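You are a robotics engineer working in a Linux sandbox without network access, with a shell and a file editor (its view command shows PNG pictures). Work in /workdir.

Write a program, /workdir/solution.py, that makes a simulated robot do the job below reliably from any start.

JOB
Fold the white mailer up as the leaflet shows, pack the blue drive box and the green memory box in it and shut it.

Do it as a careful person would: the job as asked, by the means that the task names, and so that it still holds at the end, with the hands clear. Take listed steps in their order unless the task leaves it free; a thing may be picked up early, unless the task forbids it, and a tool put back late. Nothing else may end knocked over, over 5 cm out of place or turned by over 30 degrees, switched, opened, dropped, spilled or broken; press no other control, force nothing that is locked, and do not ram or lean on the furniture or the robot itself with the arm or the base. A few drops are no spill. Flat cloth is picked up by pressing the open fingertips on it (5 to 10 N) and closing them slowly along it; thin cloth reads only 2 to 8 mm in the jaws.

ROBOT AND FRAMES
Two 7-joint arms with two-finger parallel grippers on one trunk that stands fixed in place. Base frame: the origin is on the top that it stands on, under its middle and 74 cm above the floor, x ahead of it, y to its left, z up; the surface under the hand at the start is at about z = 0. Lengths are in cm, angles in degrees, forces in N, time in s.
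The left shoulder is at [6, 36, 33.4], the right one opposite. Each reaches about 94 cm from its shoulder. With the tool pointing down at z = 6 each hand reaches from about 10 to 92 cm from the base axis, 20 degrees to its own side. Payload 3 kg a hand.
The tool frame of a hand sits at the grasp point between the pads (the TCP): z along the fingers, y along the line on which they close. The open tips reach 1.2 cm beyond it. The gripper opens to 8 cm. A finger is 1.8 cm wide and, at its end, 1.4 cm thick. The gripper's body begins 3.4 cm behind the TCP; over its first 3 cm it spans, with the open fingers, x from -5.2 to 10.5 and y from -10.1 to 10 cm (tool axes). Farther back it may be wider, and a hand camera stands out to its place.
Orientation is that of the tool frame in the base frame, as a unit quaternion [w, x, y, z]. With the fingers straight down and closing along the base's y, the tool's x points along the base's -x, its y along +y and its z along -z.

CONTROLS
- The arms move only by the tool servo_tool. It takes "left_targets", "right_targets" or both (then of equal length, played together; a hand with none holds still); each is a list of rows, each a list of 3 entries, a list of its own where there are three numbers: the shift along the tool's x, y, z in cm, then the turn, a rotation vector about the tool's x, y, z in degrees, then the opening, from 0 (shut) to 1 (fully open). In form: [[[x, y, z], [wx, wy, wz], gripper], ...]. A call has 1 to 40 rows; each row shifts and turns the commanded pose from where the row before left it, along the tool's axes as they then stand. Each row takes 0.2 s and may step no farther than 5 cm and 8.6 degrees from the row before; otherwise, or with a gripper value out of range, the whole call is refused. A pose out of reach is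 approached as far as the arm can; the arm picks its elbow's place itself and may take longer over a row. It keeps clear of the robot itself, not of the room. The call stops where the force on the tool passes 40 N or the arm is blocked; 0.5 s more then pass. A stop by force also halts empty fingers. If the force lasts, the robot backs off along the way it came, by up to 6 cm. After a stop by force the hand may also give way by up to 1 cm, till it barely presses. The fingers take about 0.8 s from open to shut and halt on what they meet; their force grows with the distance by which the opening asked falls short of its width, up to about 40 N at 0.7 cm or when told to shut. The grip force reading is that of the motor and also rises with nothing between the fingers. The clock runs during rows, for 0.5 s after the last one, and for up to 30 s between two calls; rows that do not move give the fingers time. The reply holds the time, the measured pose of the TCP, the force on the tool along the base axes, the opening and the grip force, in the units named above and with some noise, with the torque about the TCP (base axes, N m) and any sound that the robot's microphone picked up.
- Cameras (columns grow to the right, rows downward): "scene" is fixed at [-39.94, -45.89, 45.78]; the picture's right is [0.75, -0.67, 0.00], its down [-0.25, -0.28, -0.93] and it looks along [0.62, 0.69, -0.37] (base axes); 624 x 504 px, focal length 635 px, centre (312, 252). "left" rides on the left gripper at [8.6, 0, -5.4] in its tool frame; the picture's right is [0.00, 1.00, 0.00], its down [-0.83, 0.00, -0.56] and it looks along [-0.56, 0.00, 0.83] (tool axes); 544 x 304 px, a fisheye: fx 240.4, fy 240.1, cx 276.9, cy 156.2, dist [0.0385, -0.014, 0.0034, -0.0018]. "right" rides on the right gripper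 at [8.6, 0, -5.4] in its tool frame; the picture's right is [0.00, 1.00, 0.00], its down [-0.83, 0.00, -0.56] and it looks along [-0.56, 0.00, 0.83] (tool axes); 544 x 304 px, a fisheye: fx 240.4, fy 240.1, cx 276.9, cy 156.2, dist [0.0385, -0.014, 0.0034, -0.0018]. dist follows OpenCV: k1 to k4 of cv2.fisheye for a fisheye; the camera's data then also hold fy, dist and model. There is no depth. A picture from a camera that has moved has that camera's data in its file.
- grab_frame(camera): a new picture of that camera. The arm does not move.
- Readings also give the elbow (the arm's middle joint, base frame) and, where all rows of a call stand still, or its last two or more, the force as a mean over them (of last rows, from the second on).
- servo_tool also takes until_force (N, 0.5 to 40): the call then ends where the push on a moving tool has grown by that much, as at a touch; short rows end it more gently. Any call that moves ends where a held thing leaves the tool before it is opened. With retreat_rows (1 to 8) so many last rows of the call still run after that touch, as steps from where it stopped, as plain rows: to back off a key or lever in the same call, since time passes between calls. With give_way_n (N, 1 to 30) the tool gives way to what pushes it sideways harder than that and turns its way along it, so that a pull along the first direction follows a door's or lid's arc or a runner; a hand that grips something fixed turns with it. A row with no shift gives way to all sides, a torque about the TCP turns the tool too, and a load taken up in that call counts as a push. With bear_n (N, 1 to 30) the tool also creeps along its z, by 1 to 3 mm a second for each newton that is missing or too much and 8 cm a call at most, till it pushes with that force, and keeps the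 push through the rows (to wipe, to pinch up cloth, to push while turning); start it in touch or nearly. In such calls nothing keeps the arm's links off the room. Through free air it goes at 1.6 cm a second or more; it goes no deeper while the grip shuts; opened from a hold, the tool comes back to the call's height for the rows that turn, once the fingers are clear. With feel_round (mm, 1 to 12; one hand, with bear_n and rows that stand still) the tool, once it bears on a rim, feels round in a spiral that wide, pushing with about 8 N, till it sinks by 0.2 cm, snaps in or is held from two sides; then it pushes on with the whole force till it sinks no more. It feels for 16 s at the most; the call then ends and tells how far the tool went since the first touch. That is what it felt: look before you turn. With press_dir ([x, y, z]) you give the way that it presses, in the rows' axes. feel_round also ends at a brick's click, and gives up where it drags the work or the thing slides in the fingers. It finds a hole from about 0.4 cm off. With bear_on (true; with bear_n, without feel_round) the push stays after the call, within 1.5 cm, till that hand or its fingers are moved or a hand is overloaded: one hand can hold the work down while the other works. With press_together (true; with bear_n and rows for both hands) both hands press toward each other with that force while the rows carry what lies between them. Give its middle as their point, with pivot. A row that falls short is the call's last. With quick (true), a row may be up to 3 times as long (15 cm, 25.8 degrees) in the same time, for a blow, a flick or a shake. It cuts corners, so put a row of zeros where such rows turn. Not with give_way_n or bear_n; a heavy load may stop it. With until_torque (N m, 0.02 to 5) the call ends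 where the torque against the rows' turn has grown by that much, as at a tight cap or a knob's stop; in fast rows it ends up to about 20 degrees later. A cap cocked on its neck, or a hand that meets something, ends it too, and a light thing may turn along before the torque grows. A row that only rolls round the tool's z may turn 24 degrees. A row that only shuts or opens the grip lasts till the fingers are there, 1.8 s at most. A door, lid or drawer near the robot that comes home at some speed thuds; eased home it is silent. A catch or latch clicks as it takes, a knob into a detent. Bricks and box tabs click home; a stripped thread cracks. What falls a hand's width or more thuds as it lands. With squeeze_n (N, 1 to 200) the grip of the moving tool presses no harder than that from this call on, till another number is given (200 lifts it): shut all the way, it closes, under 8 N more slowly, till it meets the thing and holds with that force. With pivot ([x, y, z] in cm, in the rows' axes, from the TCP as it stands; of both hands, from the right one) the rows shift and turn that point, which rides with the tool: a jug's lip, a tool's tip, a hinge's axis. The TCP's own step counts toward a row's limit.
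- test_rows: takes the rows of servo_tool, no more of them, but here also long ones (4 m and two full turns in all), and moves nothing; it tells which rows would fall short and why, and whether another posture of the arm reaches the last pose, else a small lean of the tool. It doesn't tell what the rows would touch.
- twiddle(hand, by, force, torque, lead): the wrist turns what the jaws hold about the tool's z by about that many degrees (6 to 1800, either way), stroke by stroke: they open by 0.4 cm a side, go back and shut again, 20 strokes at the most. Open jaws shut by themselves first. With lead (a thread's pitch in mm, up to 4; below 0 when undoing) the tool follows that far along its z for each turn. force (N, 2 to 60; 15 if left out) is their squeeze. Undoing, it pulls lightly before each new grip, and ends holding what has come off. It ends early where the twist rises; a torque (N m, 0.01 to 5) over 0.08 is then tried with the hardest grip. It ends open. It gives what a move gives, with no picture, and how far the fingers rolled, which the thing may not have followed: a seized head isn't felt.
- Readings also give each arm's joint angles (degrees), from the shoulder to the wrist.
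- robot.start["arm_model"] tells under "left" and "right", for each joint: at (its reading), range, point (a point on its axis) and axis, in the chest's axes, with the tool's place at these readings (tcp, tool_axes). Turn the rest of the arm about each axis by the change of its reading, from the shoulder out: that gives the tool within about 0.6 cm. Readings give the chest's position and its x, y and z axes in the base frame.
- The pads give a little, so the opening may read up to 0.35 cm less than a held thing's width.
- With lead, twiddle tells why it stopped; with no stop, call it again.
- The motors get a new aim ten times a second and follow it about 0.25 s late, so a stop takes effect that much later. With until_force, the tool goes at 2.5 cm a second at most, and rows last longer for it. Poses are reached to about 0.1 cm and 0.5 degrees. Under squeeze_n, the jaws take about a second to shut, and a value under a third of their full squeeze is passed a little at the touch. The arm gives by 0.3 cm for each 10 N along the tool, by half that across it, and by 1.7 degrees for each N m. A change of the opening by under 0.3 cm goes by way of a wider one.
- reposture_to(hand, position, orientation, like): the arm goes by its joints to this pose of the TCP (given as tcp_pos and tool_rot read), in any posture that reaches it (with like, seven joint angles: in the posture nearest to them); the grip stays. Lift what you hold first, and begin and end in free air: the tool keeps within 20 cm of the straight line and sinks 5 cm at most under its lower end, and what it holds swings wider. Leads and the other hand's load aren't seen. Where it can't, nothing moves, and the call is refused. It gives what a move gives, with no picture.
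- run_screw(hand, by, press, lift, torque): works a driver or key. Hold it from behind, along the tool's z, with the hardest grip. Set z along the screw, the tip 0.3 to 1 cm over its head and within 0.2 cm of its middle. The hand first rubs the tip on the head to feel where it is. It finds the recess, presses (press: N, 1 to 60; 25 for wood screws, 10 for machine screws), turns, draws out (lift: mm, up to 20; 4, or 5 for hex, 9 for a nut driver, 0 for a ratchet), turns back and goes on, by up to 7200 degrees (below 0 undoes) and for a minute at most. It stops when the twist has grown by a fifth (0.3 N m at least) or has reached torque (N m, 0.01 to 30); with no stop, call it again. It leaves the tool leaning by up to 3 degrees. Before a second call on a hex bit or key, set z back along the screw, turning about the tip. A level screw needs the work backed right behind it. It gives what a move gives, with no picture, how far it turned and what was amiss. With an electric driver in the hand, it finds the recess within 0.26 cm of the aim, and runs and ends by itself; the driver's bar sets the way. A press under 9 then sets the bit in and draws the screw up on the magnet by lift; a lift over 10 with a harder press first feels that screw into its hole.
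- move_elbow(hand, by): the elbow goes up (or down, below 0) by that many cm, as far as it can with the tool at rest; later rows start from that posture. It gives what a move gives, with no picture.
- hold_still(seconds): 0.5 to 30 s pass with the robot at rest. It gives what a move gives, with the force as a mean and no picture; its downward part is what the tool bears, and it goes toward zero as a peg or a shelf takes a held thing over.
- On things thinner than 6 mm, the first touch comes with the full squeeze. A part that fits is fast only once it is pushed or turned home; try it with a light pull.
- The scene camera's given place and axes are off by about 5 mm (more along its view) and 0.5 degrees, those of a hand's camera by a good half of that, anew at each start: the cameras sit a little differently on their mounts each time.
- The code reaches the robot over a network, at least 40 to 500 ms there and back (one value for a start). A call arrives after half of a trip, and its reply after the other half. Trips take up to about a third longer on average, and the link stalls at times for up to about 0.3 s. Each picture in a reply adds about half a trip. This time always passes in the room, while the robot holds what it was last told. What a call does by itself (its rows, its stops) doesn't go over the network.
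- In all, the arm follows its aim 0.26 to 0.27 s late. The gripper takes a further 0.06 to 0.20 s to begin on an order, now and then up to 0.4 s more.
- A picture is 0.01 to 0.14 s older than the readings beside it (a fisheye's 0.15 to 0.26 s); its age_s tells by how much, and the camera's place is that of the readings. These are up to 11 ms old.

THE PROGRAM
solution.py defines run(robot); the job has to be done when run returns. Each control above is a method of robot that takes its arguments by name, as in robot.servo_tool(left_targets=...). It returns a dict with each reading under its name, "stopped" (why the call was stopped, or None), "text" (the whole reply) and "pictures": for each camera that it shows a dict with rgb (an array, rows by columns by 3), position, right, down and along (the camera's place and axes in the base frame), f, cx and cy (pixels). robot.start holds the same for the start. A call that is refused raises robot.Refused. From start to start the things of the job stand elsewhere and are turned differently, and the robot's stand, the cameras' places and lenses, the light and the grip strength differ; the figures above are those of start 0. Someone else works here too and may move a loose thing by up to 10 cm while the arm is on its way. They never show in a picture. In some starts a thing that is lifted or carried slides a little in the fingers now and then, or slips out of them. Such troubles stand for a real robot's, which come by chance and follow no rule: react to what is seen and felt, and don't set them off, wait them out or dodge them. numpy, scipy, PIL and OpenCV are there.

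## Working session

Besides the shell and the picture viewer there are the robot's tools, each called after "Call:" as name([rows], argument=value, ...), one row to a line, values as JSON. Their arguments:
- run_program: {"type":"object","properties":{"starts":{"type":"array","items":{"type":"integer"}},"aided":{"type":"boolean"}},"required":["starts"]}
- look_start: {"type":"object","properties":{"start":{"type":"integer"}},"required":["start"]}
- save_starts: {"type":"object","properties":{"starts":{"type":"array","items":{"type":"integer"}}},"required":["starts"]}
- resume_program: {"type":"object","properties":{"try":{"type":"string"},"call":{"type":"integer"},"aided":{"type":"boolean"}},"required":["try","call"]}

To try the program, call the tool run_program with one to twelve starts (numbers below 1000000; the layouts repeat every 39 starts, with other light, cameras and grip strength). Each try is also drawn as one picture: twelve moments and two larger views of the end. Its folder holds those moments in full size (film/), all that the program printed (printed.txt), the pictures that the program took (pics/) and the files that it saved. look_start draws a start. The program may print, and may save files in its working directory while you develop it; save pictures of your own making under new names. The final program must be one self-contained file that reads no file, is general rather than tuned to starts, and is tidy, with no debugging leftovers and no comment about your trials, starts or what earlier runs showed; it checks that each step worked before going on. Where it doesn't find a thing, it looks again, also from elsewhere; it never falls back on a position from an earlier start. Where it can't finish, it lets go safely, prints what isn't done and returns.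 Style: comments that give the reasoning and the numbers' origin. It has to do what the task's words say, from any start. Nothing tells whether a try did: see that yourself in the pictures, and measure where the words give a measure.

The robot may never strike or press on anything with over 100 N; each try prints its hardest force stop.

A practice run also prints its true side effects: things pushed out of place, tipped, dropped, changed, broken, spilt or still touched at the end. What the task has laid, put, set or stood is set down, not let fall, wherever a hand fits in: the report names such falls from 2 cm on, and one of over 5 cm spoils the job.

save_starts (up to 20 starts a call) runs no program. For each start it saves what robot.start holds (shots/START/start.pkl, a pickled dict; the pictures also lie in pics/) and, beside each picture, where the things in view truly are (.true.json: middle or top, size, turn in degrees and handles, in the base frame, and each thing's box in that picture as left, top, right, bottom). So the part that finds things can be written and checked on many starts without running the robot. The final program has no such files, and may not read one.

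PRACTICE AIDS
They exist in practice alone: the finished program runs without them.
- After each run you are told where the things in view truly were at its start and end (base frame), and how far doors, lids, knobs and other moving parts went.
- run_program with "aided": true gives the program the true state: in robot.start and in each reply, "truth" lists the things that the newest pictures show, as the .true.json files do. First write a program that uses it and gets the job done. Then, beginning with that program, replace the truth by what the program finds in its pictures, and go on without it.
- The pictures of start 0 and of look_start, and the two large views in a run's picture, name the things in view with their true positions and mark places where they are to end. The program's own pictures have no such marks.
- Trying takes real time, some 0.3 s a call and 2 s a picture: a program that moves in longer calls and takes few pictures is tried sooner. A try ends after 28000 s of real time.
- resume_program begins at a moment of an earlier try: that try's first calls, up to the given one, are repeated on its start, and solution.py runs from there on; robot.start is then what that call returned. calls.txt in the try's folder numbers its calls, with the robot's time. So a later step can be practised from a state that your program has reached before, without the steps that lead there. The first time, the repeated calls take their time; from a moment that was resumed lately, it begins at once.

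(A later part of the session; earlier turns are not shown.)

View /workdir/runs/153_start1192/film.png

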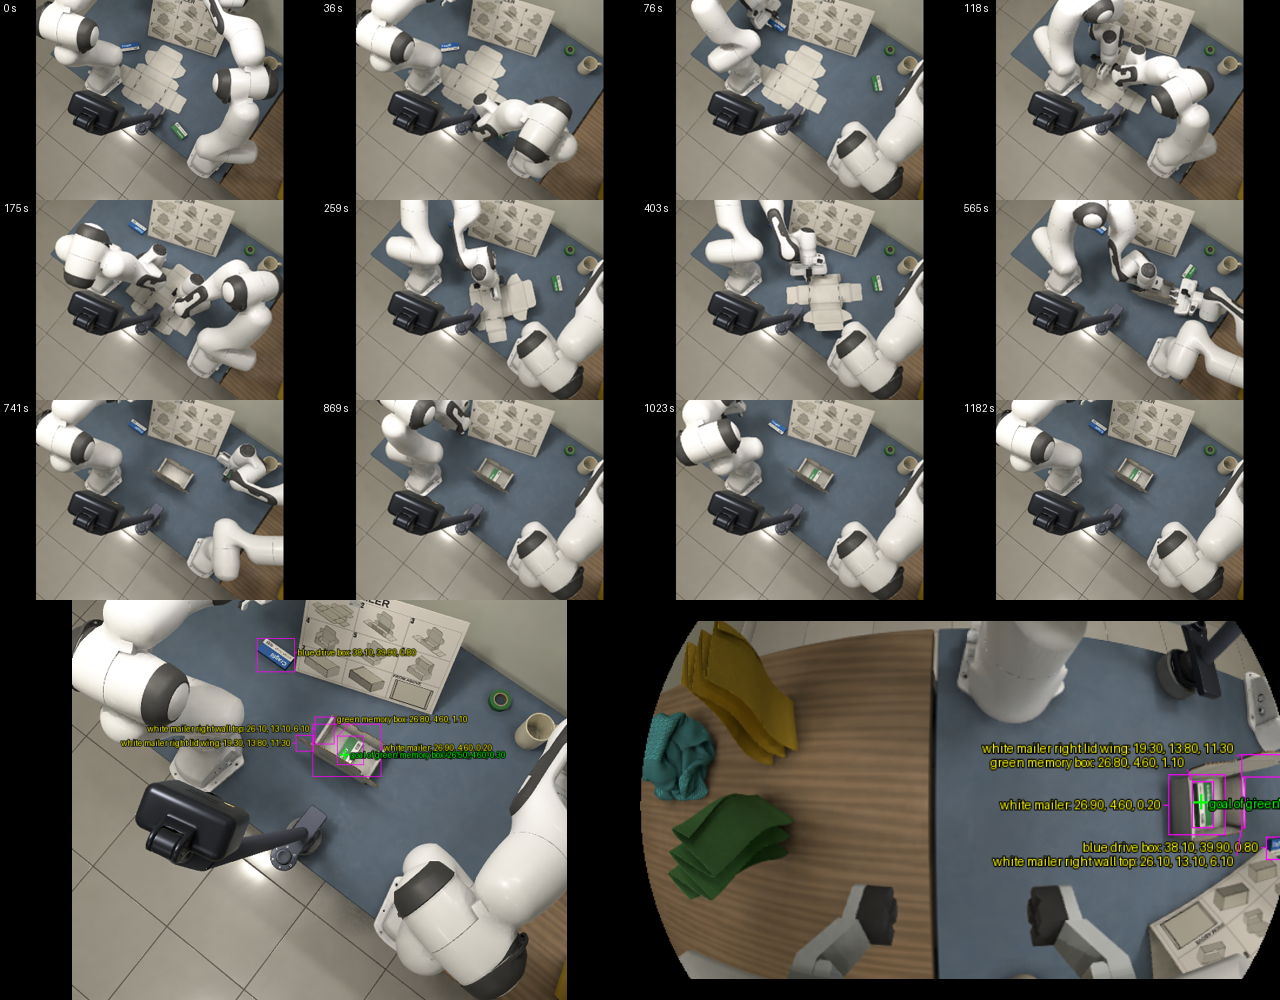

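```bash
cd /workdir && cat src/j_job.py src/k_run.py
```

```text
# ---------------------------------------------------------------- the job

class Task(NamedTuple):
    """One way of making a fold."""
    side: int  # of the mailer, from which the working hand comes; 0 for either
    stroke: list
    hold: list = None


def spots(xs, ys, yaws):
    return [vec(*spot) for spot in product(xs, ys, yaws)]


# Both arms have to reach the mailer, and raised card has to clear the post, the arms' feet and
# the leaflet.  That leaves these spots (x, y, yaw), among which each step picks with the model.
LID_AWAY = spots((8, 6), (0,), (-90,))
LID_ASIDE = spots((13, 11), (-7, -4), (-135,))
LID_NEAR = (spots((32, 30, 27), (-3, -10), (110, 100)) + spots((25,), (-10,), (110,))
            + spots((22, 21, 19), (-8, -6), (120, 130)))
FLAT_NEAR = LID_NEAR + spots((25, 22), (0, -4), (90, 105))
WALLS_UP = spots((21, 24, 27), (5, 8), (108, 95))
AHEAD = spots((21, 26), (0,), (65, 90, 115))
FOR_WING = {side: spots((21, 24), (-15 * side,), (90 - 30 * side, 90 - 15 * side))
            + spots((28,), (-10 * side,), (90 - 30 * side,)) for side in (1, -1)}
FOR_LID = [vec(x, y * side, 90 + yaw * side) for side in (1, -1) for x, y, yaw in (
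    (24, -10, 15), (24, -5, 15), (20, -10, 30), (20, -5, 30), (20, 0, 20), (24, 0, 0))]


class Job(Mover):
    """The steps."""

    def __init__(self, rig):
        super().__init__(rig)
        self.zone = np.zeros(GRID.shape[:2], bool)  # the cells that the mailer needs

    def attempt(self, what, step, is_done, look, tries=5):
        """Repeat a step till it is done.  After a mishap the hands let go and look again."""
        upset = False
        for tries_left in range(tries, -1, -1):
            try:
                if upset:
                    self.back_off()
                    look()
                upset = False
                if is_done():
                    return
                if tries_left:
                    step()
            except Mishap as mishap:
                print("%s: %s" % (what, mishap))
                upset = True
        raise Unfinished(what)

    def clear_zone(self, zone):
        for colour in sorted(self.boxes, key=lambda colour: self.boxes[colour].frame[0, 3]):
            self.attempt("setting the %s box aside" % colour,
                         lambda: self.set_aside(colour, zone | self.zone),
                         lambda: not np.any(zone & footprint(self.boxes[colour].points(), 0)),
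                         lambda: self.search_box(colour), tries=8)

    def carry_out_clear(self, plan, frames):
        """Carry out a plan that takes the mailer through these frames, with no box in its way."""
        points = [self.mailer.at(frame).points() for frame in frames]
        for way in (plan.stroke or []) + (plan.hold or []):
            balls = hand_balls((plan.frame @ way.pose)[None], way.opening)[0]
            points.append(balls[balls[:, 2] - balls[:, 3] < 2, :3])
        self.clear_zone(footprint(np.concatenate(points), 2))
        self.carry_out(plan)

    def plan_fold(self, frame, tasks, folds):
        """The best plan for the tasks with the mailer in this frame; `folds` are the angles that
        its creases go through."""
        states = [self.mailer.at(frame).folded(angles) for angles in ({}, *folds)]
        round_mailer = min(map(self.room_for, states)) + 0.5
        plans = []
        for task, hand in product(tasks, HANDS):
            pressed = [way.pose[:3, 3] for way in task.stroke + (task.hold or []) if way.force]
            room = min(round_mailer, self.table_round(frame, [(0, 0, 0)] + pressed))
            if room > 0.2 and SIDE[hand] * task.side * frame[1, 0] >= 0:
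                plan = self.plan(frame, hand, task.stroke, task.hold, states)
                plans.append(plan._replace(rating=min(plan.rating, room)))
        return best_of(plans)

    def make_room(self, rate, choice_of_spots):
        """Bring the mailer to where the arms have room; rate(frame) tells how much they have."""
        def distance(spot):
            return norm(way_to(self.mailer.frame, spot) / (1, 1, 4))

        def move():
            plan, frames = self.plan_move(spot)
            self.carry_out_clear(plan, frames)
            self.mailer = self.mailer.at(frames[-1])
            self.look()

        def is_there():
            return distance(spot) < 0.6 or rate(self.mailer.frame) > min(rating - 0.6, 1.5)

        # With its lid down, there is nothing to carry it by.
        if self.mailer.angles["lid"] < 25 and rate(self.mailer.frame) < 1.5:
            rating, spot = best_of((rate(on_table(*spot)), spot)
                                   for spot in sorted(choice_of_spots, key=distance))[:2]
            if rating < 0:
                raise Mishap("there is no room for it anywhere")
            self.attempt("moving the mailer", move, is_there, self.look, tries=10)

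    def fold(self, what, tasks, folds, choice_of_spots, is_done, failures=()):
        """Repeat a fold till is_done(angles) holds for the angles that are seen.  tasks(angles)
        gives ways to make it, the last of `folds` is what should stay of it, and `failures` are
        states so unlike that one that they have to be looked for on their own."""
        def plan_at(frame):
            return self.plan_fold(frame, tasks(self.mailer.angles), folds)

        def step():
            self.make_room(lambda frame: plan_at(frame).rating, choice_of_spots)
            self.carry_out_clear(plan_at(self.mailer.frame), [self.mailer.frame])
            self.mailer = self.mailer.folded(folds[-1])
            look()

        def look():
            unsure = folds[-1] if len(folds[-1]) < 3 else ()  # more creases would hide each other
            self.look([folds[-1], *failures] if failures else [{}], unsure)

        self.attempt(what, step, lambda: is_done(self.mailer.angles), look)

    def ear(self, wall, side, pitches, choice_of_spots):
        name, end = (wall + " ear", side), 1 if wall == "back" else -1

        def tasks(angles):
            point = vec(-6 * side, 7.7 * end, CARD)
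            return [Task(side, fold_ear(side, end, angles[name], pitch),
                         bear_down(point, attitude(-side, 0, 6, pitch))) for pitch in pitches]

        self.fold("folding a %s ear" % wall, tasks, [{name: 82}], choice_of_spots,
                  lambda angles: angles[name] > 70)

    def wall(self, name, side, pitches, choice_of_spots):
        def tasks(angles):
            return [Task(0, fold_wall(side, 1 if name == "back" else -1, angles[name], *pitches))]

        self.fold("folding the %s wall" % name, tasks, [{name: a} for a in (6, 20, 93, 45)],
                  choice_of_spots, lambda angles: angles[name] > 36)

    def side(self, side):
        outer, top, inner = strip = [(name, side) for name in ("outer", "top", "inner")]
        walls = {"back": 83.8, "front": 83.8}  # they spring out till their ears jam in the side
        choice_of_spots = LID_NEAR if side == 1 else WALLS_UP
        clicks = self.rig.clicks

        def lifts(angles):
            hold = bear_down(vec(-16.5, 0, CARD), attitude(-1, 0, 8, 8))
            return [Task(side, lift_side(side), hold if side == 1 else hold_front(1, angles["front"]))]

        def rolls(angles):
            hold = hold_walls(-1, angles["back"], angles["front"])
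            return [Task(side, roll_side(side, angles[outer], angles[top]),
                         hold if side == 1 else hold_front(1, angles["front"]))]

        self.fold("lifting a side", lifts, [{outer: 64}, {outer: 27}], choice_of_spots,
                  lambda angles: angles[outer] > 7)
        lifted = self.mailer.angles
        sprung_back = lifted | dict(zip(strip, (52, 48, 52)))
        self.fold("rolling a side over", rolls, [walls, dict.fromkeys(strip, 90) | walls], choice_of_spots,
                  lambda angles: angles[outer] > 75 and self.rig.clicks >= clicks + 2, [lifted, sprung_back])

    def fold_up(self):
        lid_away = self.mailer.frame[0, 1] > 0
        way = [LID_AWAY[0], LID_ASIDE[0]] if lid_away else [LID_NEAR[0]]
        frames = frames_along(self.mailer.frame, way + [(22, -8, 120), (26, -10, 105), WALLS_UP[0]])
        self.zone = footprint(np.concatenate([self.mailer.at(frame).points() for frame in frames]), 2)
        # A box near a shoulder takes a tilted hand, for which there is room while the card is flat.
        self.clear_zone(self.zone | footprint(COLUMN_BALLS, 20))
        for side in (1, -1):
            self.ear("back", side, *(((-18, -10), LID_AWAY) if lid_away else ((14,), FLAT_NEAR)))
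        # The hand that bends the back wall sweeps over the right front ear, so that ear waits.
        if lid_away:  # only with its lid raised is the blank short enough to be turned round
            self.wall("back", -1, (-45, 12), LID_ASIDE)
            self.ear("front", -1, (-3, -12), LID_NEAR)
        else:  # while the lid can slide under the post, the front ear is sure to be over the table
            self.ear("front", -1, (-3, -12), FLAT_NEAR)
            self.wall("back", 1, (-25, 35), LID_NEAR)
        self.ear("front", 1, (-3, -12), LID_NEAR)
        self.wall("front", 1, (45, -12), LID_NEAR)
        for side in (1, -1):
            self.side(side)

    def give_way(self, box):
        """Take the mailer away from a box that has fallen behind it."""
        def rate(frame):
            mailer = self.mailer.at(frame)
            room = min(self.room_for(mailer), self.table_round(frame, [(0, 0, 0)]) - 5)
            return min(10 * room, norm(mailer.points() - box.frame[:3, 3]).min()) - abs(frame[1, 3]) / 4

        frames = [shift(12 * cos(a), 12 * sin(a), 0) @ self.mailer.frame for a in range(-90, 91, 15)]
        plan, frames = self.plan_move(spot_of(max(frames, key=rate)))
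        self.carry_out(plan)
        self.mailer = self.mailer.at(frames[-1])

    def pack(self, colour):
        def plans(frame):
            mailer = self.mailer.at(frame)
            for taking in self.pick_plans(self.boxes[colour].frame, self.bystanders(colour, mailer), (0,)):
                for stroke in pack(colour):
                    putting = self.plan(frame, taking.hand, stroke, None, [mailer])
                    if putting.rating > 1 and self.room_for(mailer) > 1:
                        yield from islice(self.transfer_plans(colour, taking, putting, mailer), 14)

        def rate(frame):
            return best_of(plans(frame), 1.5).rating

        def step():
            try:
                fetch()
            except NoRoom:
                self.give_way(self.boxes[colour])
                look()

        def fetch():
            if self.is_on_edge(colour):
                return self.draw_out(colour)
            mailer, plan = self.mailer, best_of(plans(self.mailer.frame), 1.5)
            if plan.rating > 0.8:
                self.transfer(colour, plan)
                return look(was_laid=True)
            if any(rate(on_table(*spot)) > 1.5 for spot in AHEAD):
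                self.make_room(rate, AHEAD)
            if self.mailer is mailer:  # no other spot for it helps, so the box has to move
                points = mailer.points(), self.boxes[colour].points()
                self.set_aside(colour, footprint(points[0], 6) | footprint(points[1], 2))

        def look(was_laid=False):
            views = self.look(skipped_box=colour)
            seen = [point for view in views for point in print_inside(view, self.mailer, colour)]
            if colour in self.boxes and not seen:
                self.search_box(colour)
            elif self.boxes.pop(colour, None) and not was_laid:  # it has slipped and fallen in
                stroke = centre_box(colour, *np.mean(seen, 0)[:2])
                self.carry_out(best_of(self.plan(self.mailer.frame, hand, stroke) for hand in HANDS))
                self.look()

        self.attempt("packing the %s box" % colour, step, lambda: colour not in self.boxes, look, tries=10)

    def wing(self, side):
        def tasks(angles):
            hold = take_front(-3.4 * side, attitude(-side, 0, 3), angles["front"])
            return [Task(side, fold_wing(side, lean), hold) for lean in (17, 12)]

        name = "wing", side
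        self.fold("folding a wing", tasks, [{name: 90}], FOR_WING[side], lambda angles: angles[name] > 80)

    def tuck(self):
        def tasks(angles):
            lid = self.mailer.at(np.eye(4)).poses["lid"]
            return [Task(side, fold_tuck(side, lean, lid), hold_side(-side))
                    for lean in (3, 12) for side in (1, -1)]

        self.fold("folding the tuck flap", tasks, [{"tuck": 25}], FOR_LID,
                  lambda angles: angles["tuck"] > 15)

    def shut(self):
        def tasks(angles):
            tuck = self.mailer.at(np.eye(4)).poses["tuck"]
            is_open = angles["lid"] < 20 and angles["tuck"] < 50
            return [Task(side, square_tuck(side, lean, tuck) * int(is_open) + shut_lid(side, lean),
                         hold_side(-side)) for lean in (3, 12) for side in (1, -1)]

        def is_shut(angles):
            """Its outline tells the lid's slope to 6 degrees; in doubt it is pressed once more."""
            slopes.append(180 - angles["back"] - angles["lid"])
            return (slopes[-1] < 4 or max(slopes[-2:]) < 8) and angles["tuck"] > 60 and not self.in_stroke

        slopes = []
        failures = [self.mailer.angles] + [{"back": 89, "lid": angle, "tuck": 60} for angle in (5, 30, 55)]
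        folds = [{"lid": 50}, {"lid": 96, "tuck": 84}]
        self.fold("shutting the lid", tasks, folds, FOR_LID, is_shut, failures)

    def find_things(self):
        for hand in HANDS:
            self.rig.nudge(hand, (0, 0, 10), 4)
        self.attempt("finding the things", self.get_acquainted, lambda: self.free is not None, lambda: None)

    def pack_both(self):
        for colour in ("green", "blue"):
            self.pack(colour)

    def close_up(self):
        for side in (-1, 1):
            self.wing(side)
        self.tuck()
        self.shut()

    def stand_back(self):
        self.back_off()
        for hand in HANDS:
            self.retire(hand)


def run(robot):
    job = Job(Rig(robot))
    steps = [("find the things", job.find_things), ("fold the mailer", job.fold_up),
             ("pack the two boxes", job.pack_both), ("shut the mailer", job.close_up)]
    try:
        while steps:
            steps[0][1]()
            print("Done:", steps.pop(0)[0])
    except Exception as failure:  # whatever it is, the hands still let go and draw back
        print("Gave up on %s.  Not done: %s." % (failure, ", ".join(name for name, _ in steps)))
    try:
        job.stand_back()
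    except Mishap as mishap:
        print("The hands could not draw fully back:", mishap)
```

```bash
cd /workdir && cat src/i_move.py
```

```text
# ---------------------------------------------------------------- moving the work

MIDDLE, MEAN_RADIUS = vec(0, 5.5, 0), 13  # of the blank's area, which decide how it slides


def spot_of(frame):
    return vec(frame[0, 3], frame[1, 3], atan2(frame[1, 0], frame[0, 0]))


def way_to(frame, spot):
    """From a frame on the table to a spot (x, y, yaw), turning the short way."""
    way = spot - spot_of(frame)
    return vec(way[0], way[1], wrap(way[2]))


def frames_along(frame, spots):
    frames = [frame]
    for spot in spots:
        start, way = spot_of(frames[-1]), way_to(frames[-1], spot)
        count = int(max(norm(way[:2]) / 4, abs(way[2]) / 12)) + 1
        frames += [on_table(*start + way * k / count) for k in range(1, count + 1)]
    return frames


def slide(point, move):
    """How the flat blank moves when this point of it is taken along by a fingertip."""
    motion = np.eye(4)
    for _ in range(10):
        lever = motion[:3, :3] @ (point - MIDDLE)
        angle = np.degrees(np.cross(lever, move / 10)[2] / (MEAN_RADIUS ** 2 + lever @ lever))
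        motion = shift(*move / 10) @ motion @ shift(*point) @ rz(angle) @ shift(*-point)
    return motion


def flights(hand, start, end):
    """Ways for a load from one pose to another, on arcs round the shoulder.  (reposture_to often
    refuses a loaded hand, and would swing the load high and wide.)"""
    def polar(pose, point=(0, 0, 0)):
        x, y, z = apply(pose, point) - foot
        return np.hypot(x, y), atan2(y, x), z

    foot, wrist = SHOULDER * MIRROR[hand] * (1, 1, 0), (0, 0, -HAND_LENGTH)
    rotation = step_between(start, end)[1]
    long_way = -np.copysign(360, start[2, :3] @ rotation)
    arches = (2, 2), (8, 8), (18, 18), (36, 12), (45, 22)  # each rises by the first, cut off at the second
    for (rise, top), bulge, spin in product(arches, (0, -5, 5, -10), (0, long_way)):
        ways = []
        for t, (radius, bearing, z) in zip(np.linspace(0, 1, 11), np.linspace(polar(start), polar(end), 11)):
            pose = rz(spin * t) @ start @ turn(rotation * t)
            radius += bulge * sin(180 * t)
            z += min(rise * sin(180 * t), top)
            pose[:3, 3] = foot + (radius * cos(bearing), radius * sin(bearing), z)
            # Close to the shoulder the hand leans, so that its wrist stays 31 cm out.
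            lean = np.clip(3 * (31 - polar(pose, wrist)[0]), 0, 45 * abs(sin(180 * t)))
            pose[:3, :3] = (rz(bearing) @ ry(lean) @ rz(-bearing) @ pose)[:3, :3]
            ways.append(Way(pose, 0, 2))
        yield ways


class Transfer(NamedTuple):
    """A plan for taking a box, carrying it and putting it down."""
    rating: float
    taking: Plan
    flight: list
    putting: Plan


class Mover(Bench):
    """Brings the mailer and the boxes to other places."""

    def __init__(self, rig):
        super().__init__(rig)
        self.bad_places = []  # where a box could not be gripped

    def table_round(self, frame, points):
        """How much bare table there is round these points."""
        return distance_from(~self.free)[footprint(apply(frame, points), 0)].min() - 0.7

    def is_on_table(self, frame, points):
        return self.table_round(frame, points) > 0.5

    def room_for(self, mailer):
        """Free space round the mailer.  Flat card slides under the robot's feet."""
        points = mailer.points()
        raised = np.insert(points[points[:, 2] > 0.8], 3, 0, 1)
        return min(self.fixed.query(points, distance_upper_bound=5)[0].min(),
                   gap(raised, FIXED_BALLS) if len(raised) else 5)

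    def slides(self, spot):
        """Ways to bring the flat blank nearer to the spot: its motion, and strokes that make it."""
        frame = self.mailer.frame
        for x, y in [(0, y) for y in (-8, -3, 1, 3.5, 5.5, 8, 11, 15, 20, 24)] + [
                (x, y) for x in (-6, 6) for y in (3, 5.5, 8)] + [(-15, 2), (15, 2)]:
            point = vec(x, y, CARD)
            move = apply(inverse(frame) @ on_table(*spot), point) - point
            if self.is_on_table(frame, [point, point + 1.2 * move]):
                yield slide(point, move), [drag(point, rz(yaw) @ attitude(1, 0, lean, 15), move)
                                           for lean in (14, -14, 32, -32) for yaw in range(0, 360, 90)]
        angle = np.clip(way_to(frame, spot)[2], -30, 30)
        s = np.copysign(1, angle)
        for point, push in (((18, -4.9 * s), (0, s)), ((-18, 4.9 * s), (0, -s)),
                            ((7.15 * s, 23.8), (-s, 0)), ((12.55 * s, 17.5), (-s, 0))):
            # Pushed on a far edge, it turns about a point on the other side of its middle.
            point, push = vec(*point, 0), vec(*push, 0)
            lever = np.cross(push, np.cross(point - MIDDLE, push))
            pivot = shift(*MIDDLE - lever * MEAN_RADIUS ** 2 / (lever @ lever))
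            motions = [pivot @ rz(a) @ inverse(pivot) for a in np.linspace(0, angle, 5)]
            path = [point - 2.2 * push] + [apply(motion, point - 1.1 * push) for motion in motions]
            heading = atan2(push[1], push[0]) + angle / 2
            if abs(angle) > 4 and self.is_on_table(frame, path):
                yield motions[-1], [shove(path, rz(heading) @ attitude(1, swivel, 6, 3))
                                    for swivel in (0, 180)]

    def slide_plans(self, spot):
        def rest_of_way(option):
            way = way_to(frame @ option[0], spot)
            return norm(way[:2]) + 3 * abs(way[2])  # a shift is more easily made than a turn

        frame = self.mailer.frame
        least_room = min(self.room_for(self.mailer), self.room_for(self.mailer.at(on_table(*spot))), 1) - 0.3
        for motion, strokes in sorted(self.slides(spot), key=rest_of_way):
            if (rest_of_way([motion]) < rest_of_way([np.eye(4)]) - 0.4
                    and self.room_for(self.mailer.at(frame @ motion)) > least_room):
                plan = best_of(self.plan(frame, hand, stroke) for stroke in strokes for hand in HANDS)
                yield plan.rating, plan, frames_along(frame, [spot_of(frame @ motion)])

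    def carry_plans(self, spot):
        frame, angles = self.mailer.frame, self.mailer.angles
        frames, detour = frames_along(frame, [spot]), vec(0, 0, 0)
        for k in range(1, len(frames) - 1):  # bend the way round whatever stands near it
            detour = max((detour + (x, y, 0) for x, y in product(range(-2, 3), repeat=2)),
                         key=lambda d: min(self.room_for(self.mailer.at(shift(*d) @ frames[k])), 2.5)
                         - norm(d) / 20)
            frames[k] = shift(*detour) @ frames[k]
        if angles["inner", 1] > 75:
            grips = [take_front(-2.5 * np.copysign(1, side * lean), attitude(side, 0, lean), angles["front"])
                     for lean in (0, 15, -15) for side in (1, -1)]
            grips += [take_side(side, 8) for side in (1, -1)
                      if angles["inner", side] > 75 and angles["wing", side] < 45]
        else:
            grips = [take_ear(side, end, angles[wall], pitch, swivel)
                     for pitch, swivel, (wall, end), side in product(
                         (20, 0, -20), (-90, 90), (("front", -1), ("back", 1)), (1, -1))
                     if angles[wall + " ear", side] > 70 and angles["top", side] < 20
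                     and (pitch >= 0 or wall == "front" or angles["back"] < 10)]
        for share in (1, 0.7, 0.4):
            part = frames[:max(round(share * len(frames)), 2)]
            plan = best_of(self.plan(frame, hand, carry(grip, inverse(frame) @ part[1:]))
                           for grip in grips for hand in HANDS)
            yield plan.rating, plan, part

    def plan_move(self, spot):
        """One stroke that brings the mailer nearer to the spot, and the frames it goes through."""
        has_handle = any(self.mailer.angles["back ear", side] > 70 for side in (1, -1))
        best = best_of((self.carry_plans if has_handle else self.slide_plans)(spot), enough=1)
        if best[0] < -0.5:
            raise Mishap("no hand has room to move the mailer")
        return best[1:]

    # ------------------------------------------------------------ the two boxes

    def search_box(self, colour):
        x, y, _ = self.boxes[colour].frame[:3, 3]
        if not (self.spot_box(colour, [self.view_over(x, y, 13)], 16)
                or any(self.spot_box(colour, self.survey(), 100) for _ in range(3))):
            raise Unfinished("finding the %s box" % colour)

    def is_on_edge(self, colour):
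        return self.boxes[colour].panels is ON_EDGE[colour]

    def bystanders(self, colour, mailer):
        """What a hand that handles this box has to keep clear of; flat card is no hindrance."""
        bodies = [mailer] + [box for name, box in self.boxes.items() if name != colour]
        points = np.concatenate([POST_BALLS[:1, :3]] + [body.points() for body in bodies])
        return Room(self.fixed, points[points[:, 2] > 0.7], np.zeros(0))

    def plan_beside(self, room, frame, hand, stroke):
        """A plan for a stroke on which the hand touches nothing of this room."""
        free = room.round_hand(poses_of(frame, stroke), max(way.opening for way in stroke)) + 1
        plan = self.plan(frame, hand, stroke) if free > 1 else Plan(-np.inf)
        return plan._replace(rating=min(plan.rating, free))

    def pick_plans(self, frame, room, tilts, least=1):
        """A box close under a shoulder is out of that arm's reach unless the hand is tilted."""
        hands = sorted(HANDS, key=lambda hand: -SIDE[hand] * frame[1, 3])
        for hand, tilt, half_turn in product(hands, tilts, (0, 180)):
            along = 2.5 * sin(tilt) * cos(half_turn)
            plan = self.plan_beside(room, frame, hand, pick(along, rz(half_turn) @ ry(180 + tilt)))
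            if plan.rating > least:
                yield plan

    def transfer_plans(self, colour, taking, putting, mailer):
        """Ways to join two plans.  A box may slip and tumble, so it had better stay well within the
        bare table, the more so the higher it is."""
        def strays(flight):
            lack = [2 + way.pose[2, 3] / 4 - self.table_round(way.pose, [(0, 0, 0)]) for way in flight]
            return np.clip(lack, 0, 4).sum() / 4

        hand, room = taking.hand, self.bystanders(colour, mailer)
        before, after = poses_of(taking.frame, taking.stroke), poses_of(putting.frame, putting.stroke)
        load = apply(inverse(taking.stroke[3].pose), list(product((-4, -1.3, 1.3, 4), (-1.2, 1.2), [0.8])))
        for flight in sorted(flights(hand, before[-1], after[0]), key=strays):
            poses = [flight[0].pose]
            for way in flight[1:-1]:
                poses += line(poses[-1], way.pose, 3, 15)
            # The leaflet is so light that it would be swept along unfelt, so it gets a wider berth.
            berth = np.minimum(np.arange(len(poses) - 1), 1.8)
            free = room.round_hand(poses[1:], BOX_SIZE[colour][1], np.insert(load, 3, 1.3, 1), berth) + 0.8
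            if free > 1:
                tracks, ratings = self.tracks(hand, before + poses + after, [mailer])
                for track, rating in zip(tracks[:1], ratings):
                    rating = min(rating, free, 0.8 + 2 / (1 + strays(flight)))
                    yield Transfer(rating, taking._replace(starts={hand: track[0]}), flight, putting)

    def holds(self, hand, colour):
        return abs(self.rig.width(hand) + 0.2 - BOX_SIZE[colour][1]) < 0.6

    def transfer(self, colour, plan):
        _, taking, flight, putting = plan
        hand, planned = taking.hand, taking.frame
        self.rig.set_jaws(hand, 8)
        self.take_places(taking)
        if not self.spot_box(colour, [self.snap(hand)], 6):
            raise Mishap("the box is no longer where it was")
        x, y, yaw = spot_of(inverse(planned) @ self.boxes[colour].frame)
        if np.hypot(x, y) > 2 or abs(wrap(yaw, 180)) > 10 or self.is_on_edge(colour):
            raise Mishap("the box has been moved")
        origin = planned @ on_table(x, y, wrap(yaw, 180))
        self.rig.perform(hand, origin, taking.stroke)
        try:
            for leg in (flight[1:4], flight[4:7], flight[7:], []):
                if not self.holds(hand, colour):
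                    raise Mishap("the box is not in the jaws")
                self.rig.play(hand, leg)
                self.boxes[colour] = self.boxes[colour].at(shift(*self.rig.pose(hand)[:2, 3], 0))
            self.rig.perform(hand, putting.frame, putting.stroke)
            self.boxes[colour] = self.boxes[colour].at(putting.frame)
        except Mishap:
            if self.holds(hand, colour):  # it is put back rather than let fall
                flown = np.argmin([norm((way.pose - self.rig.pose(hand))[:2, 3]) for way in flight])
                self.rig.play(hand, flight[flown::-1])
                self.rig.perform(hand, origin, put(taking.stroke[3].pose, BOX_SIZE[colour][1], 3.5))
                self.boxes[colour] = self.boxes[colour].at(origin)
            raise

    def taken_cells(self, colour):
        taken = ~self.free | footprint(POST_BALLS[:1], 6) | footprint(COLUMN_BALLS, 10)
        for name, box in self.boxes.items():
            taken |= footprint(box.points(), 5) & (name != colour)
        return taken

    def draw_out(self, colour):
        """Drag a box into the open from where no hand can grip it.  One on its edge falls flat."""
        seemed_on_edge = self.is_on_edge(colour)
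        self.search_box(colour)
        if seemed_on_edge and not self.is_on_edge(colour):  # a slanting view can deceive
            return
        box = self.boxes[colour]
        panel = box.panels["box"]
        # The fingertip goes on its middle, or near an arm's foot or the leaflet on its outer end.
        tops = [(panel.rim.max(0) - 0.8) * (x, y, 0) for x, y in product((0, 1, -1), repeat=2)]
        top = max(apply(box.frame @ shift(0, 0, 2 * panel.half), tops),
                  key=lambda p: min(gap(np.append(p, 0)[None], BERTH_BALLS), self.fixed.query(p)[0] - 5, 3))
        taken = self.taken_cells(colour) | footprint(self.mailer.points(), 0)

        def hindrance(move):
            """It should end 32 to 38 cm from a shoulder, a hand's breadth from other things, and
            not where it has had to be dragged from before."""
            swept, end = np.concatenate([box.points() + move * t for t in (0.4, 0.7, 1)]), top + move
            reach = min(norm((end - SHOULDER * MIRROR[hand])[:2]) for hand in HANDS)
            return (np.sum(taken & footprint(swept, 0)) + max(32 - reach, 0, reach - 38) + norm(move) / 10
                    + sum(max(13 - tree.query(end)[0], 0) for tree in (room.fixed, room.work))
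                    + sum(3 * max(6 - norm(end - place), 0) for place in self.bad_places)
                    + 10 * self.is_on_edge(colour) * abs(unit(move) @ box.frame[:3, 0]))

        def plan_drag(move):
            strokes = (drag(top, rz(yaw) @ attitude(1, 0, lean, 4), move)
                       for lean in (30, -30, -48, -62, 12) for yaw in range(0, 360, 30))
            plan = best_of(self.plan_beside(room, np.eye(4), hand, stroke)
                           for stroke in strokes for hand in HANDS)
            return plan.rating, plan, move

        room = self.bystanders(colour, self.mailer)
        self.bad_places.append(top)
        moves = [length * vec(cos(a), sin(a), 0) for length in (6, 10, 14) for a in range(-105, 106, 15)]
        _, plan, move = best_of(map(plan_drag, sorted(moves, key=hindrance)[:12]), 1)[:3]
        for hand in HANDS:  # open jaws would not be let near an arm's foot
            self.rig.set_jaws(hand, 0)
        self.carry_out(plan or Plan(-np.inf))
        self.boxes[colour] = box.at(shift(*move) @ box.frame)
        self.search_box(colour)

    def waiting_places(self, colour, hand, zone):
        """Frames on free table within this hand's reach and outside the zone, the best first."""
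        box, taken = self.boxes[colour], self.taken_cells(colour)
        reach = norm((GRID - SHOULDER * MIRROR[hand])[..., :2])
        # A plain posture reaches no nearer than 30 cm, and the way to the mailer should be short.
        score = np.minimum(distance_from(zone), 6) + np.minimum(distance_from(taken), 7) / 3
        score -= norm(GRID - (33, 20 * SIDE[hand], 0)) / 20 + np.clip((31.5 - reach) / 2, 0, 3)
        score[(distance_from(taken) < 4) | (reach < 22) | (reach > 75) | (GRID[..., 0] < 5)] = 0
        while score.max() > 0.5:
            x, y, _ = best = GRID.reshape(-1, 3)[score.argmax()]
            score[norm(GRID - best) < 5] = 0
            for frame in (on_table(x, y, yaw) for yaw in range(0, 360, 45)):
                if not np.any(footprint(box.at(frame).points(), 1) & (zone | taken)):
                    yield frame

    def set_aside(self, colour, zone):
        """Put a box where it is out of the way and easily taken, or at least drag it nearer."""
        def plans(taking):
            stroke = put(taking.stroke[3].pose, BOX_SIZE[colour][1], 3.5)
            for frame in islice(self.waiting_places(colour, taking.hand, zone), 24):
                putting = self.plan_beside(room, frame, taking.hand, stroke)
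                if putting.rating > 1.5 and any(self.pick_plans(frame, room, (0,), 2)):
                    yield from islice(self.transfer_plans(colour, taking, putting, self.mailer), 6)

        room = self.bystanders(colour, self.mailer)
        takings = self.pick_plans(self.boxes[colour].frame, room, (0, 15, -15, 30, -30, 42, -42))
        plan = best_of((plan for taking in takings for plan in plans(taking)), 1.3)
        if plan.rating < 0.5 or self.is_on_edge(colour):
            return self.draw_out(colour)
        self.transfer(colour, plan)
        if not self.spot_box(colour, [self.snap(plan.taking.hand)], 6):
            raise Mishap("the box is not where it was put")
```

```bash
cd /workdir && cat src/h_bench.py; cat mk.sh last.sh build.sh dry.sh; cat full_dev.py | head -50; wc -l full_dev.py devrt.py
```

```text
# ---------------------------------------------------------------- working at the table

def camera_over(x, y, z, yaw):
    """The tool's pose with its camera here, looking straight down."""
    return shift(x, y, z) @ rz(yaw + 90) @ rx(180) @ inverse(CAMERA_MOUNT)


def poses_of(frame, stroke):
    return [frame @ way.pose for way in stroke]


class NoRoom(Mishap):
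    """A stroke was not begun, for an arm would have struck something."""


class Plan(NamedTuple):
    rating: float  # the least room that the arms have on their way
    frame: np.ndarray = None
    hand: str = None
    stroke: list = None
    hold: list = None
    starts: dict = None  # for each hand, one or more postures to begin in


def best_of(plans, enough=2):
    """The first plan that has room enough, or else the best."""
    best = Plan(-np.inf)
    for plan in plans:
        best = max(best, plan, key=lambda p: p[0])
        if best[0] > enough:
            break
    return best


class Bench:
    """What is known of the table and the things on it, and moves that keep clear of them."""

    def __init__(self, rig):
        self.rig, self.cameras = rig, {hand: Camera() for hand in HANDS}
        self.mailer, self.boxes = None, {}
        self.table = self.free = None            # cells of GRID
        self.fixed = cKDTree(GRID.reshape(-1, 3) + (0, 0, 20))  # till it has looked, it stays high
        self.shunned = {hand: [] for hand in HANDS}  # postures to which no way was found
        self.in_stroke = None                    # the hand whose stroke has not come to its end
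        self.rest, self.surveys = {}, 0
        for hand in HANDS:
            choices = postures(hand, camera_over(27, 44 * SIDE[hand], 46, 0))
            self.rest[hand] = choices[np.abs(choices[:, [2, 4]]).sum(1).argmin()]

    # ------------------------------------------------------------ planning

    def room(self, other_arm, bodies=None):
        bodies = bodies or [body for body in (self.mailer, *self.boxes.values()) if body]
        points = np.concatenate([np.zeros((1, 3))] + [body.points() for body in bodies])
        return Room(self.fixed, points, other_arm)

    def tracks(self, hand, poses, bodies=None):
        """Rated ways along the poses while the other arm rests."""
        resting = whole_arm(OTHER[hand], self.rest[OTHER[hand]], 8)
        return rated_tracks(hand, self.room(resting, bodies), poses, self.shunned[hand])

    def plan(self, frame, hand, stroke, hold=None, bodies=None):
        """The best postures for a stroke, during which the other hand may keep up a hold."""
        works, ratings = self.tracks(hand, poses_of(frame, stroke), bodies)
        best = Plan(-np.inf, frame, hand, stroke, hold)
        if len(works) and not hold:
            good = ratings >= min(ratings[0] - 0.3, 1.6)
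            return best._replace(rating=ratings[0], starts={hand: works[good, 0]})
        if len(works):
            holder = OTHER[hand]
            holds, hold_ratings = self.tracks(holder, poses_of(frame, hold), bodies)
            for track, rating in zip(works, ratings):
                if rating <= best.rating or not len(holds):
                    break
                swept = whole_arm(hand, track[::2]).reshape(-1, 4)
                apart = np.minimum(gap(whole_arm(holder, holds[:, -1]), swept),
                                   gap(whole_arm(holder, holds[:, 0]), whole_arm(hand, track[0])))
                both = np.minimum(np.minimum(apart, rating), hold_ratings)
                if both.max() > best.rating:
                    starts = {hand: track[0], holder: holds[both.argmax(), 0]}
                    best = best._replace(rating=both.max(), starts=starts)
        return best

    # ------------------------------------------------------------ moving

    def is_resting(self, hand):
        return np.abs(self.rig.joints(hand) - self.rest[hand]).max() < 10

    def route(self, hand, joints, roundabout):
        """A way to the nearest of these postures, or else to the first."""
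        room, now = self.room(self.rig.balls(OTHER[hand])), self.rig.joints(hand)
        joints = np.atleast_2d(joints)
        routes = [Route(hand, room, now, joints[k], self.rig.width(hand))
                  for k in dict.fromkeys((norm(joints - now).argmin(), 0))
                  if gap(whole_arm(hand, joints[k]), room.other_arm)[0] > -0.5]
        ways = (route.search(margin, count, roundabout)
                for margin, count in ((2.5, 100), (1.5, 250), (0.6, 400)) for route in routes)
        return next(filter(None, ways), None)

    def try_travel(self, hand, joints):
        """The robot refuses a leg now and then; another route is then drawn."""
        for refusals in range(4):
            corners = self.route(hand, joints, refusals > 0)
            if not corners or all(self.rig.reposture(hand, corner) for corner in corners):
                return bool(corners)
        return False

    def travel(self, hand, joints):
        other = OTHER[hand]
        if not (self.try_travel(hand, joints)
                or self.try_travel(other, self.rest[other]) and self.try_travel(hand, joints)):
            self.shunned[hand].append(np.atleast_2d(joints)[0])
            raise Mishap("the %s arm found no free way" % hand)

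    def retire(self, hand):
        if not self.is_resting(hand):
            self.travel(hand, self.rest[hand])

    def take_places(self, plan):
        if plan.rating < -0.5:
            raise NoRoom("the arms have no room for the stroke")
        if not plan.hold:
            self.retire(OTHER[plan.hand])
        for hand in sorted(plan.starts, key=self.is_resting):
            self.travel(hand, plan.starts[hand])

    def carry_out(self, plan):
        def end_hold():
            """Gently: a grip opens before it rises, and a press rises with the jaws as they are."""
            if plan.hold[-1].opening == 0:
                rig.set_jaws(holder, plan.hold[0].opening)
            rig.nudge(holder, (0, 0, 0.8), 0.3)
            rig.play(holder, [Way(plan.frame @ plan.hold[0].pose, rig.aim[holder].opening)])

        rig, holder = self.rig, OTHER[plan.hand]
        self.take_places(plan)
        self.in_stroke = plan.hand
        if plan.hold:
            rig.perform(holder, plan.frame, plan.hold)
        rig.perform(plan.hand, plan.frame, plan.stroke, end_hold)
        self.in_stroke = None
        if plan.hold:
            end_hold()
            self.retire(holder)

    def back_off(self):
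        """Let go of whatever is held and rise clear of it, the holding hand last."""
        for hand in sorted(HANDS, key=lambda hand: hand != self.in_stroke):
            if self.rig.pose(hand)[2, 3] < 22:
                opening = min(self.rig.width(hand) + 1.5, 8)
                self.rig.play(hand, [Way(self.rig.pose(hand), opening)] * 2)
                self.rig.nudge(hand, (0, 0, 2), 0.5)
                self.rig.nudge(hand, -5 * self.rig.pose(hand)[:3, 2])

    # ------------------------------------------------------------ looking

    def snap(self, hand):
        balls = np.concatenate([self.rig.balls(hand), self.rig.balls(OTHER[hand]), POST_BALLS, COLUMN_BALLS])
        view = View(self.rig.picture(hand), self.cameras[hand], balls)
        if self.free is not None:  # an outline tells nothing unless the table is behind it
            view.unhidden &= sample(np.float32(self.free), (view.ground - GRID[0, 0])[..., 1::-1]) > 0.9
            view.clear &= view.unhidden
            view.classify()
        return view

    def view(self, hand, poses):
        """Take a picture from whichever of these poses is the easiest to get to."""
        choices = []
        for pose in poses:
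            tracks, ratings = self.tracks(hand, [pose])
            way = np.abs(tracks[:, 0] - self.rig.joints(hand)).max(1)
            choices += zip(ratings - way / 200, tracks[:, 0])
        if not choices:
            raise Mishap("the %s hand can't get its camera there" % hand)
        self.retire(OTHER[hand])
        self.travel(hand, max(choices, key=lambda choice: choice[0])[1])
        return self.snap(hand)

    def view_over(self, x, y, aside=0):
        """Look down on a point from 37 cm.  Glossy print glares when seen from straight above, so
        the camera may stand aside, with the point in the half of the picture free of fingers."""
        hand = min(HANDS, key=lambda h: 36 * self.is_resting(h) - SIDE[h] * y)
        places = [(x + aside * cos(yaw), y + aside * sin(yaw), yaw) for yaw in range(-90, 91, 45)]
        return self.view(hand, [camera_over(np.clip(x, 17, 48), y, 37, yaw) for x, y, yaw in places])

    def view_aslant(self, hand, place):
        """Look at a place on the mailer from 28 cm along that place's z axis."""
        return self.view(hand, [self.mailer.frame @ place @ camera_over(0, 0, 28, yaw)
                                for yaw in (0, 90, 180, 270)])

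    def survey(self):
        """Look over the whole table with both hands, each time from other places."""
        views = []
        dx, dy, dz = ((0, 0, 0), (6, 8, 4), (10, -6, 8))[self.surveys % 3]
        self.surveys += 1
        for hand in HANDS:
            self.retire(hand)
        for hand in HANDS:
            self.retire(OTHER[hand])
            views.append(self.snap(hand))
            for x, y, yaw in ((16, 16, 0), (20, 0, -90)):
                pose = camera_over(x + dx, (y + dy) * SIDE[hand], 36 + dz, yaw * SIDE[hand])
                views.append(self.view(hand, [pose]))
        return views

    def get_acquainted(self):
        views = self.survey()
        for camera in self.cameras.values():
            learn_table(camera, views)
        for view in views:
            view.classify()
        mailer, seen = calibrate(find_blank(views), views, self.cameras.values())
        self.table, bare = find_table(views)
        within_reach = self.table & (np.abs(GRID[..., 0] - 20) < 27)
        boxes = {colour: find_box(colour, views, mailer, [], within_reach) for colour in BOXES}
        if seen < 0.7 or None in boxes.values():
            raise Mishap("the mailer and the two boxes were not all seen")
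        self.mailer, self.boxes = mailer, boxes
        known = footprint(np.concatenate([body.points() for body in (mailer, *boxes.values())]), 2)
        others = self.table & plan_view(views, lambda view: view.thing)[1] & ~bare & ~known
        others &= ~footprint(FIXED_BALLS, 11)
        others = cv2.morphologyEx(others.astype(np.uint8), cv2.MORPH_OPEN, disc(2)) > 0
        self.free = self.table & ~others
        self.fixed = cKDTree(obstacle_points(others))

    def spot_box(self, colour, views, radius, glimpse=False):
        """Look for a box near where it was.  A glimpse counts only if it shows the whole box,
        lying flat."""
        old = self.boxes[colour]
        others = [box for box in self.boxes.values() if box is not old]
        near = norm((GRID - old.frame[:3, 3])[..., :2]) < radius
        box = find_box(colour, views, self.mailer, others, self.free & near, old.frame[2, 3])
        if not box and views[0].shows(old.frame[:3, 3], 4):  # glare hides its print, but not its outline
            box, seen = refine(lambda values: old.moved(*values), (1, 1, 6), views)
            box = box if seen > 0.8 else None
        if not box or glimpse and not (box.panels is BOXES[colour] and views[0].shows(box.frame[:3, 3], 7)):
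            return False
        self.boxes[colour] = box
        return True

    def look(self, states=({},), unsure=(), skipped_box=None):
        """See where the mailer is, and which of these folded states it is in."""
        x, y, _ = apply(self.mailer.frame, (0, 1, 0))
        views, guesses = [], [self.mailer.folded(angles) for angles in states]
        # From above it does not show that the lid is ajar, nor how far a side has been lifted.
        if any(guess.angles["lid"] > 25 for guess in guesses):
            hand = "left" if y < 0 else "right"
            views.append(self.view_aslant(hand, shift(0, 0, RIM) @ ry(55 * SIDE[hand])))
        views += [self.view_aslant(hand, shift(14 * SIDE[hand], 0, 0) @ rx(40))
                  for hand in HANDS if ("outer", SIDE[hand]) in unsure]
        for dx, dy in ((0, 0), (6, 10), (6, -10)):
            views.append(self.view_over(x + dx, y + dy))
            if dy > 0:  # the first look has failed, so somebody may have moved it
                steps = list(product(range(-12, 13, 4), range(-12, 13, 4), range(-40, 41, 20)))
                guesses = [max((guess.moved(*step) for step in steps),
                               key=lambda body: agreement(views, body)) for guess in guesses]
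            mailer, seen = fit_mailer(guesses, views, unsure if dy >= 0 else list(BLANK)[1:])
            if seen > 0.7:
                self.mailer = mailer
                for colour in sorted(self.boxes.keys() - {skipped_box}):
                    self.spot_box(colour, views, 13, glimpse=True)
                return views
        raise Mishap("the mailer does not look as it should")


# ./mk.sh 'code'  (fresh start)   or   ./mk.sh RUN CALL 'code'  (resume); code goes into run(), j = job
if [ $# -eq 1 ]; then H="j=Dev(robot)"; C="$1"; else H="j=resume(robot,'$1',$2)"; C="$3"; fi
printf "exec(open('/workdir/devrt.py').read())\n@guard\ndef run(robot):\n    %s;rig=j.rig\n" "$H" > /workdir/solution.py; echo "$C" | sed 's/^/    /' >> /workdir/solution.py
# ./last.sh [n runs] [width] [tail lines]   or   R=094_start1 ./last.sh
d=$(ls -d /workdir/runs/$R* | tail -${1:-1}); [ -d "/workdir/runs/$R" ] && [ -n "$R" ] && d=/workdir/runs/$R
for x in $d; do basename $x; sed 's/  */ /g;s/\[ /[/g;s/ \]/]/g;s/out of reach, approached as far as the arm can/OOR/;s/(1 is at the shoulder)//' $x/log.txt | grep -v posture | sed -E "s/: the force on the tool passed its limit//;s/ \(the readings.*//;s/ [lr][0-9]+:-?0\.[0-2][0-9]//g;s/ true \[-?0\.[0-2]? -?0\.[0-2]? -?0\.[0-7]?\]//;s/ [lr][fb]e(89|90)//g;s/left ([0-9-])/L\1/g;s/right ([0-9-])/R\1/g" | cut -c1-${2:-200} | sed -E "s,(REFUSED.{26}).*,\1," | uniq | tail -${3:-200}; done
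cat src/*.py > solution.py; cp solution.py final.py; python3 -m pyflakes solution.py 2>/dev/null; python3 -c "import ast;ast.parse(open('solution.py').read())"; awk 'length>110' solution.py | wc -l
export OMP_NUM_THREADS=1 OPENBLAS_NUM_THREADS=1; (timeout ${3:-560} python t.py "$1" > /tmp/o1 2>&1 & timeout ${3:-560} python t.py "$2" > /tmp/o2 2>&1; wait); cat /tmp/o1 /tmp/o2 | uniq | cut -c1-250
exec(open('/workdir/devrt.py').read())
@guard
def run(robot):
    j=Dev(robot)
    j.find_things();j.fold_up();j.pack_both();j.close_up()
    a=dict(j.spy.ang);j.rig.call('hold_still',seconds=20);j.look();b=j.spy.ang
    if a: log('END',*[f'{short(k)}{a[k]:.0f}>{b[k]:.0f}' for k in('back','lid','tuck')],*[f'{short(k)}{b[k]:.0f}' for k in(('top',1),('top',-1))])
    j.stand_back()
   8 full_dev.py
 122 devrt.py
 130 total
```

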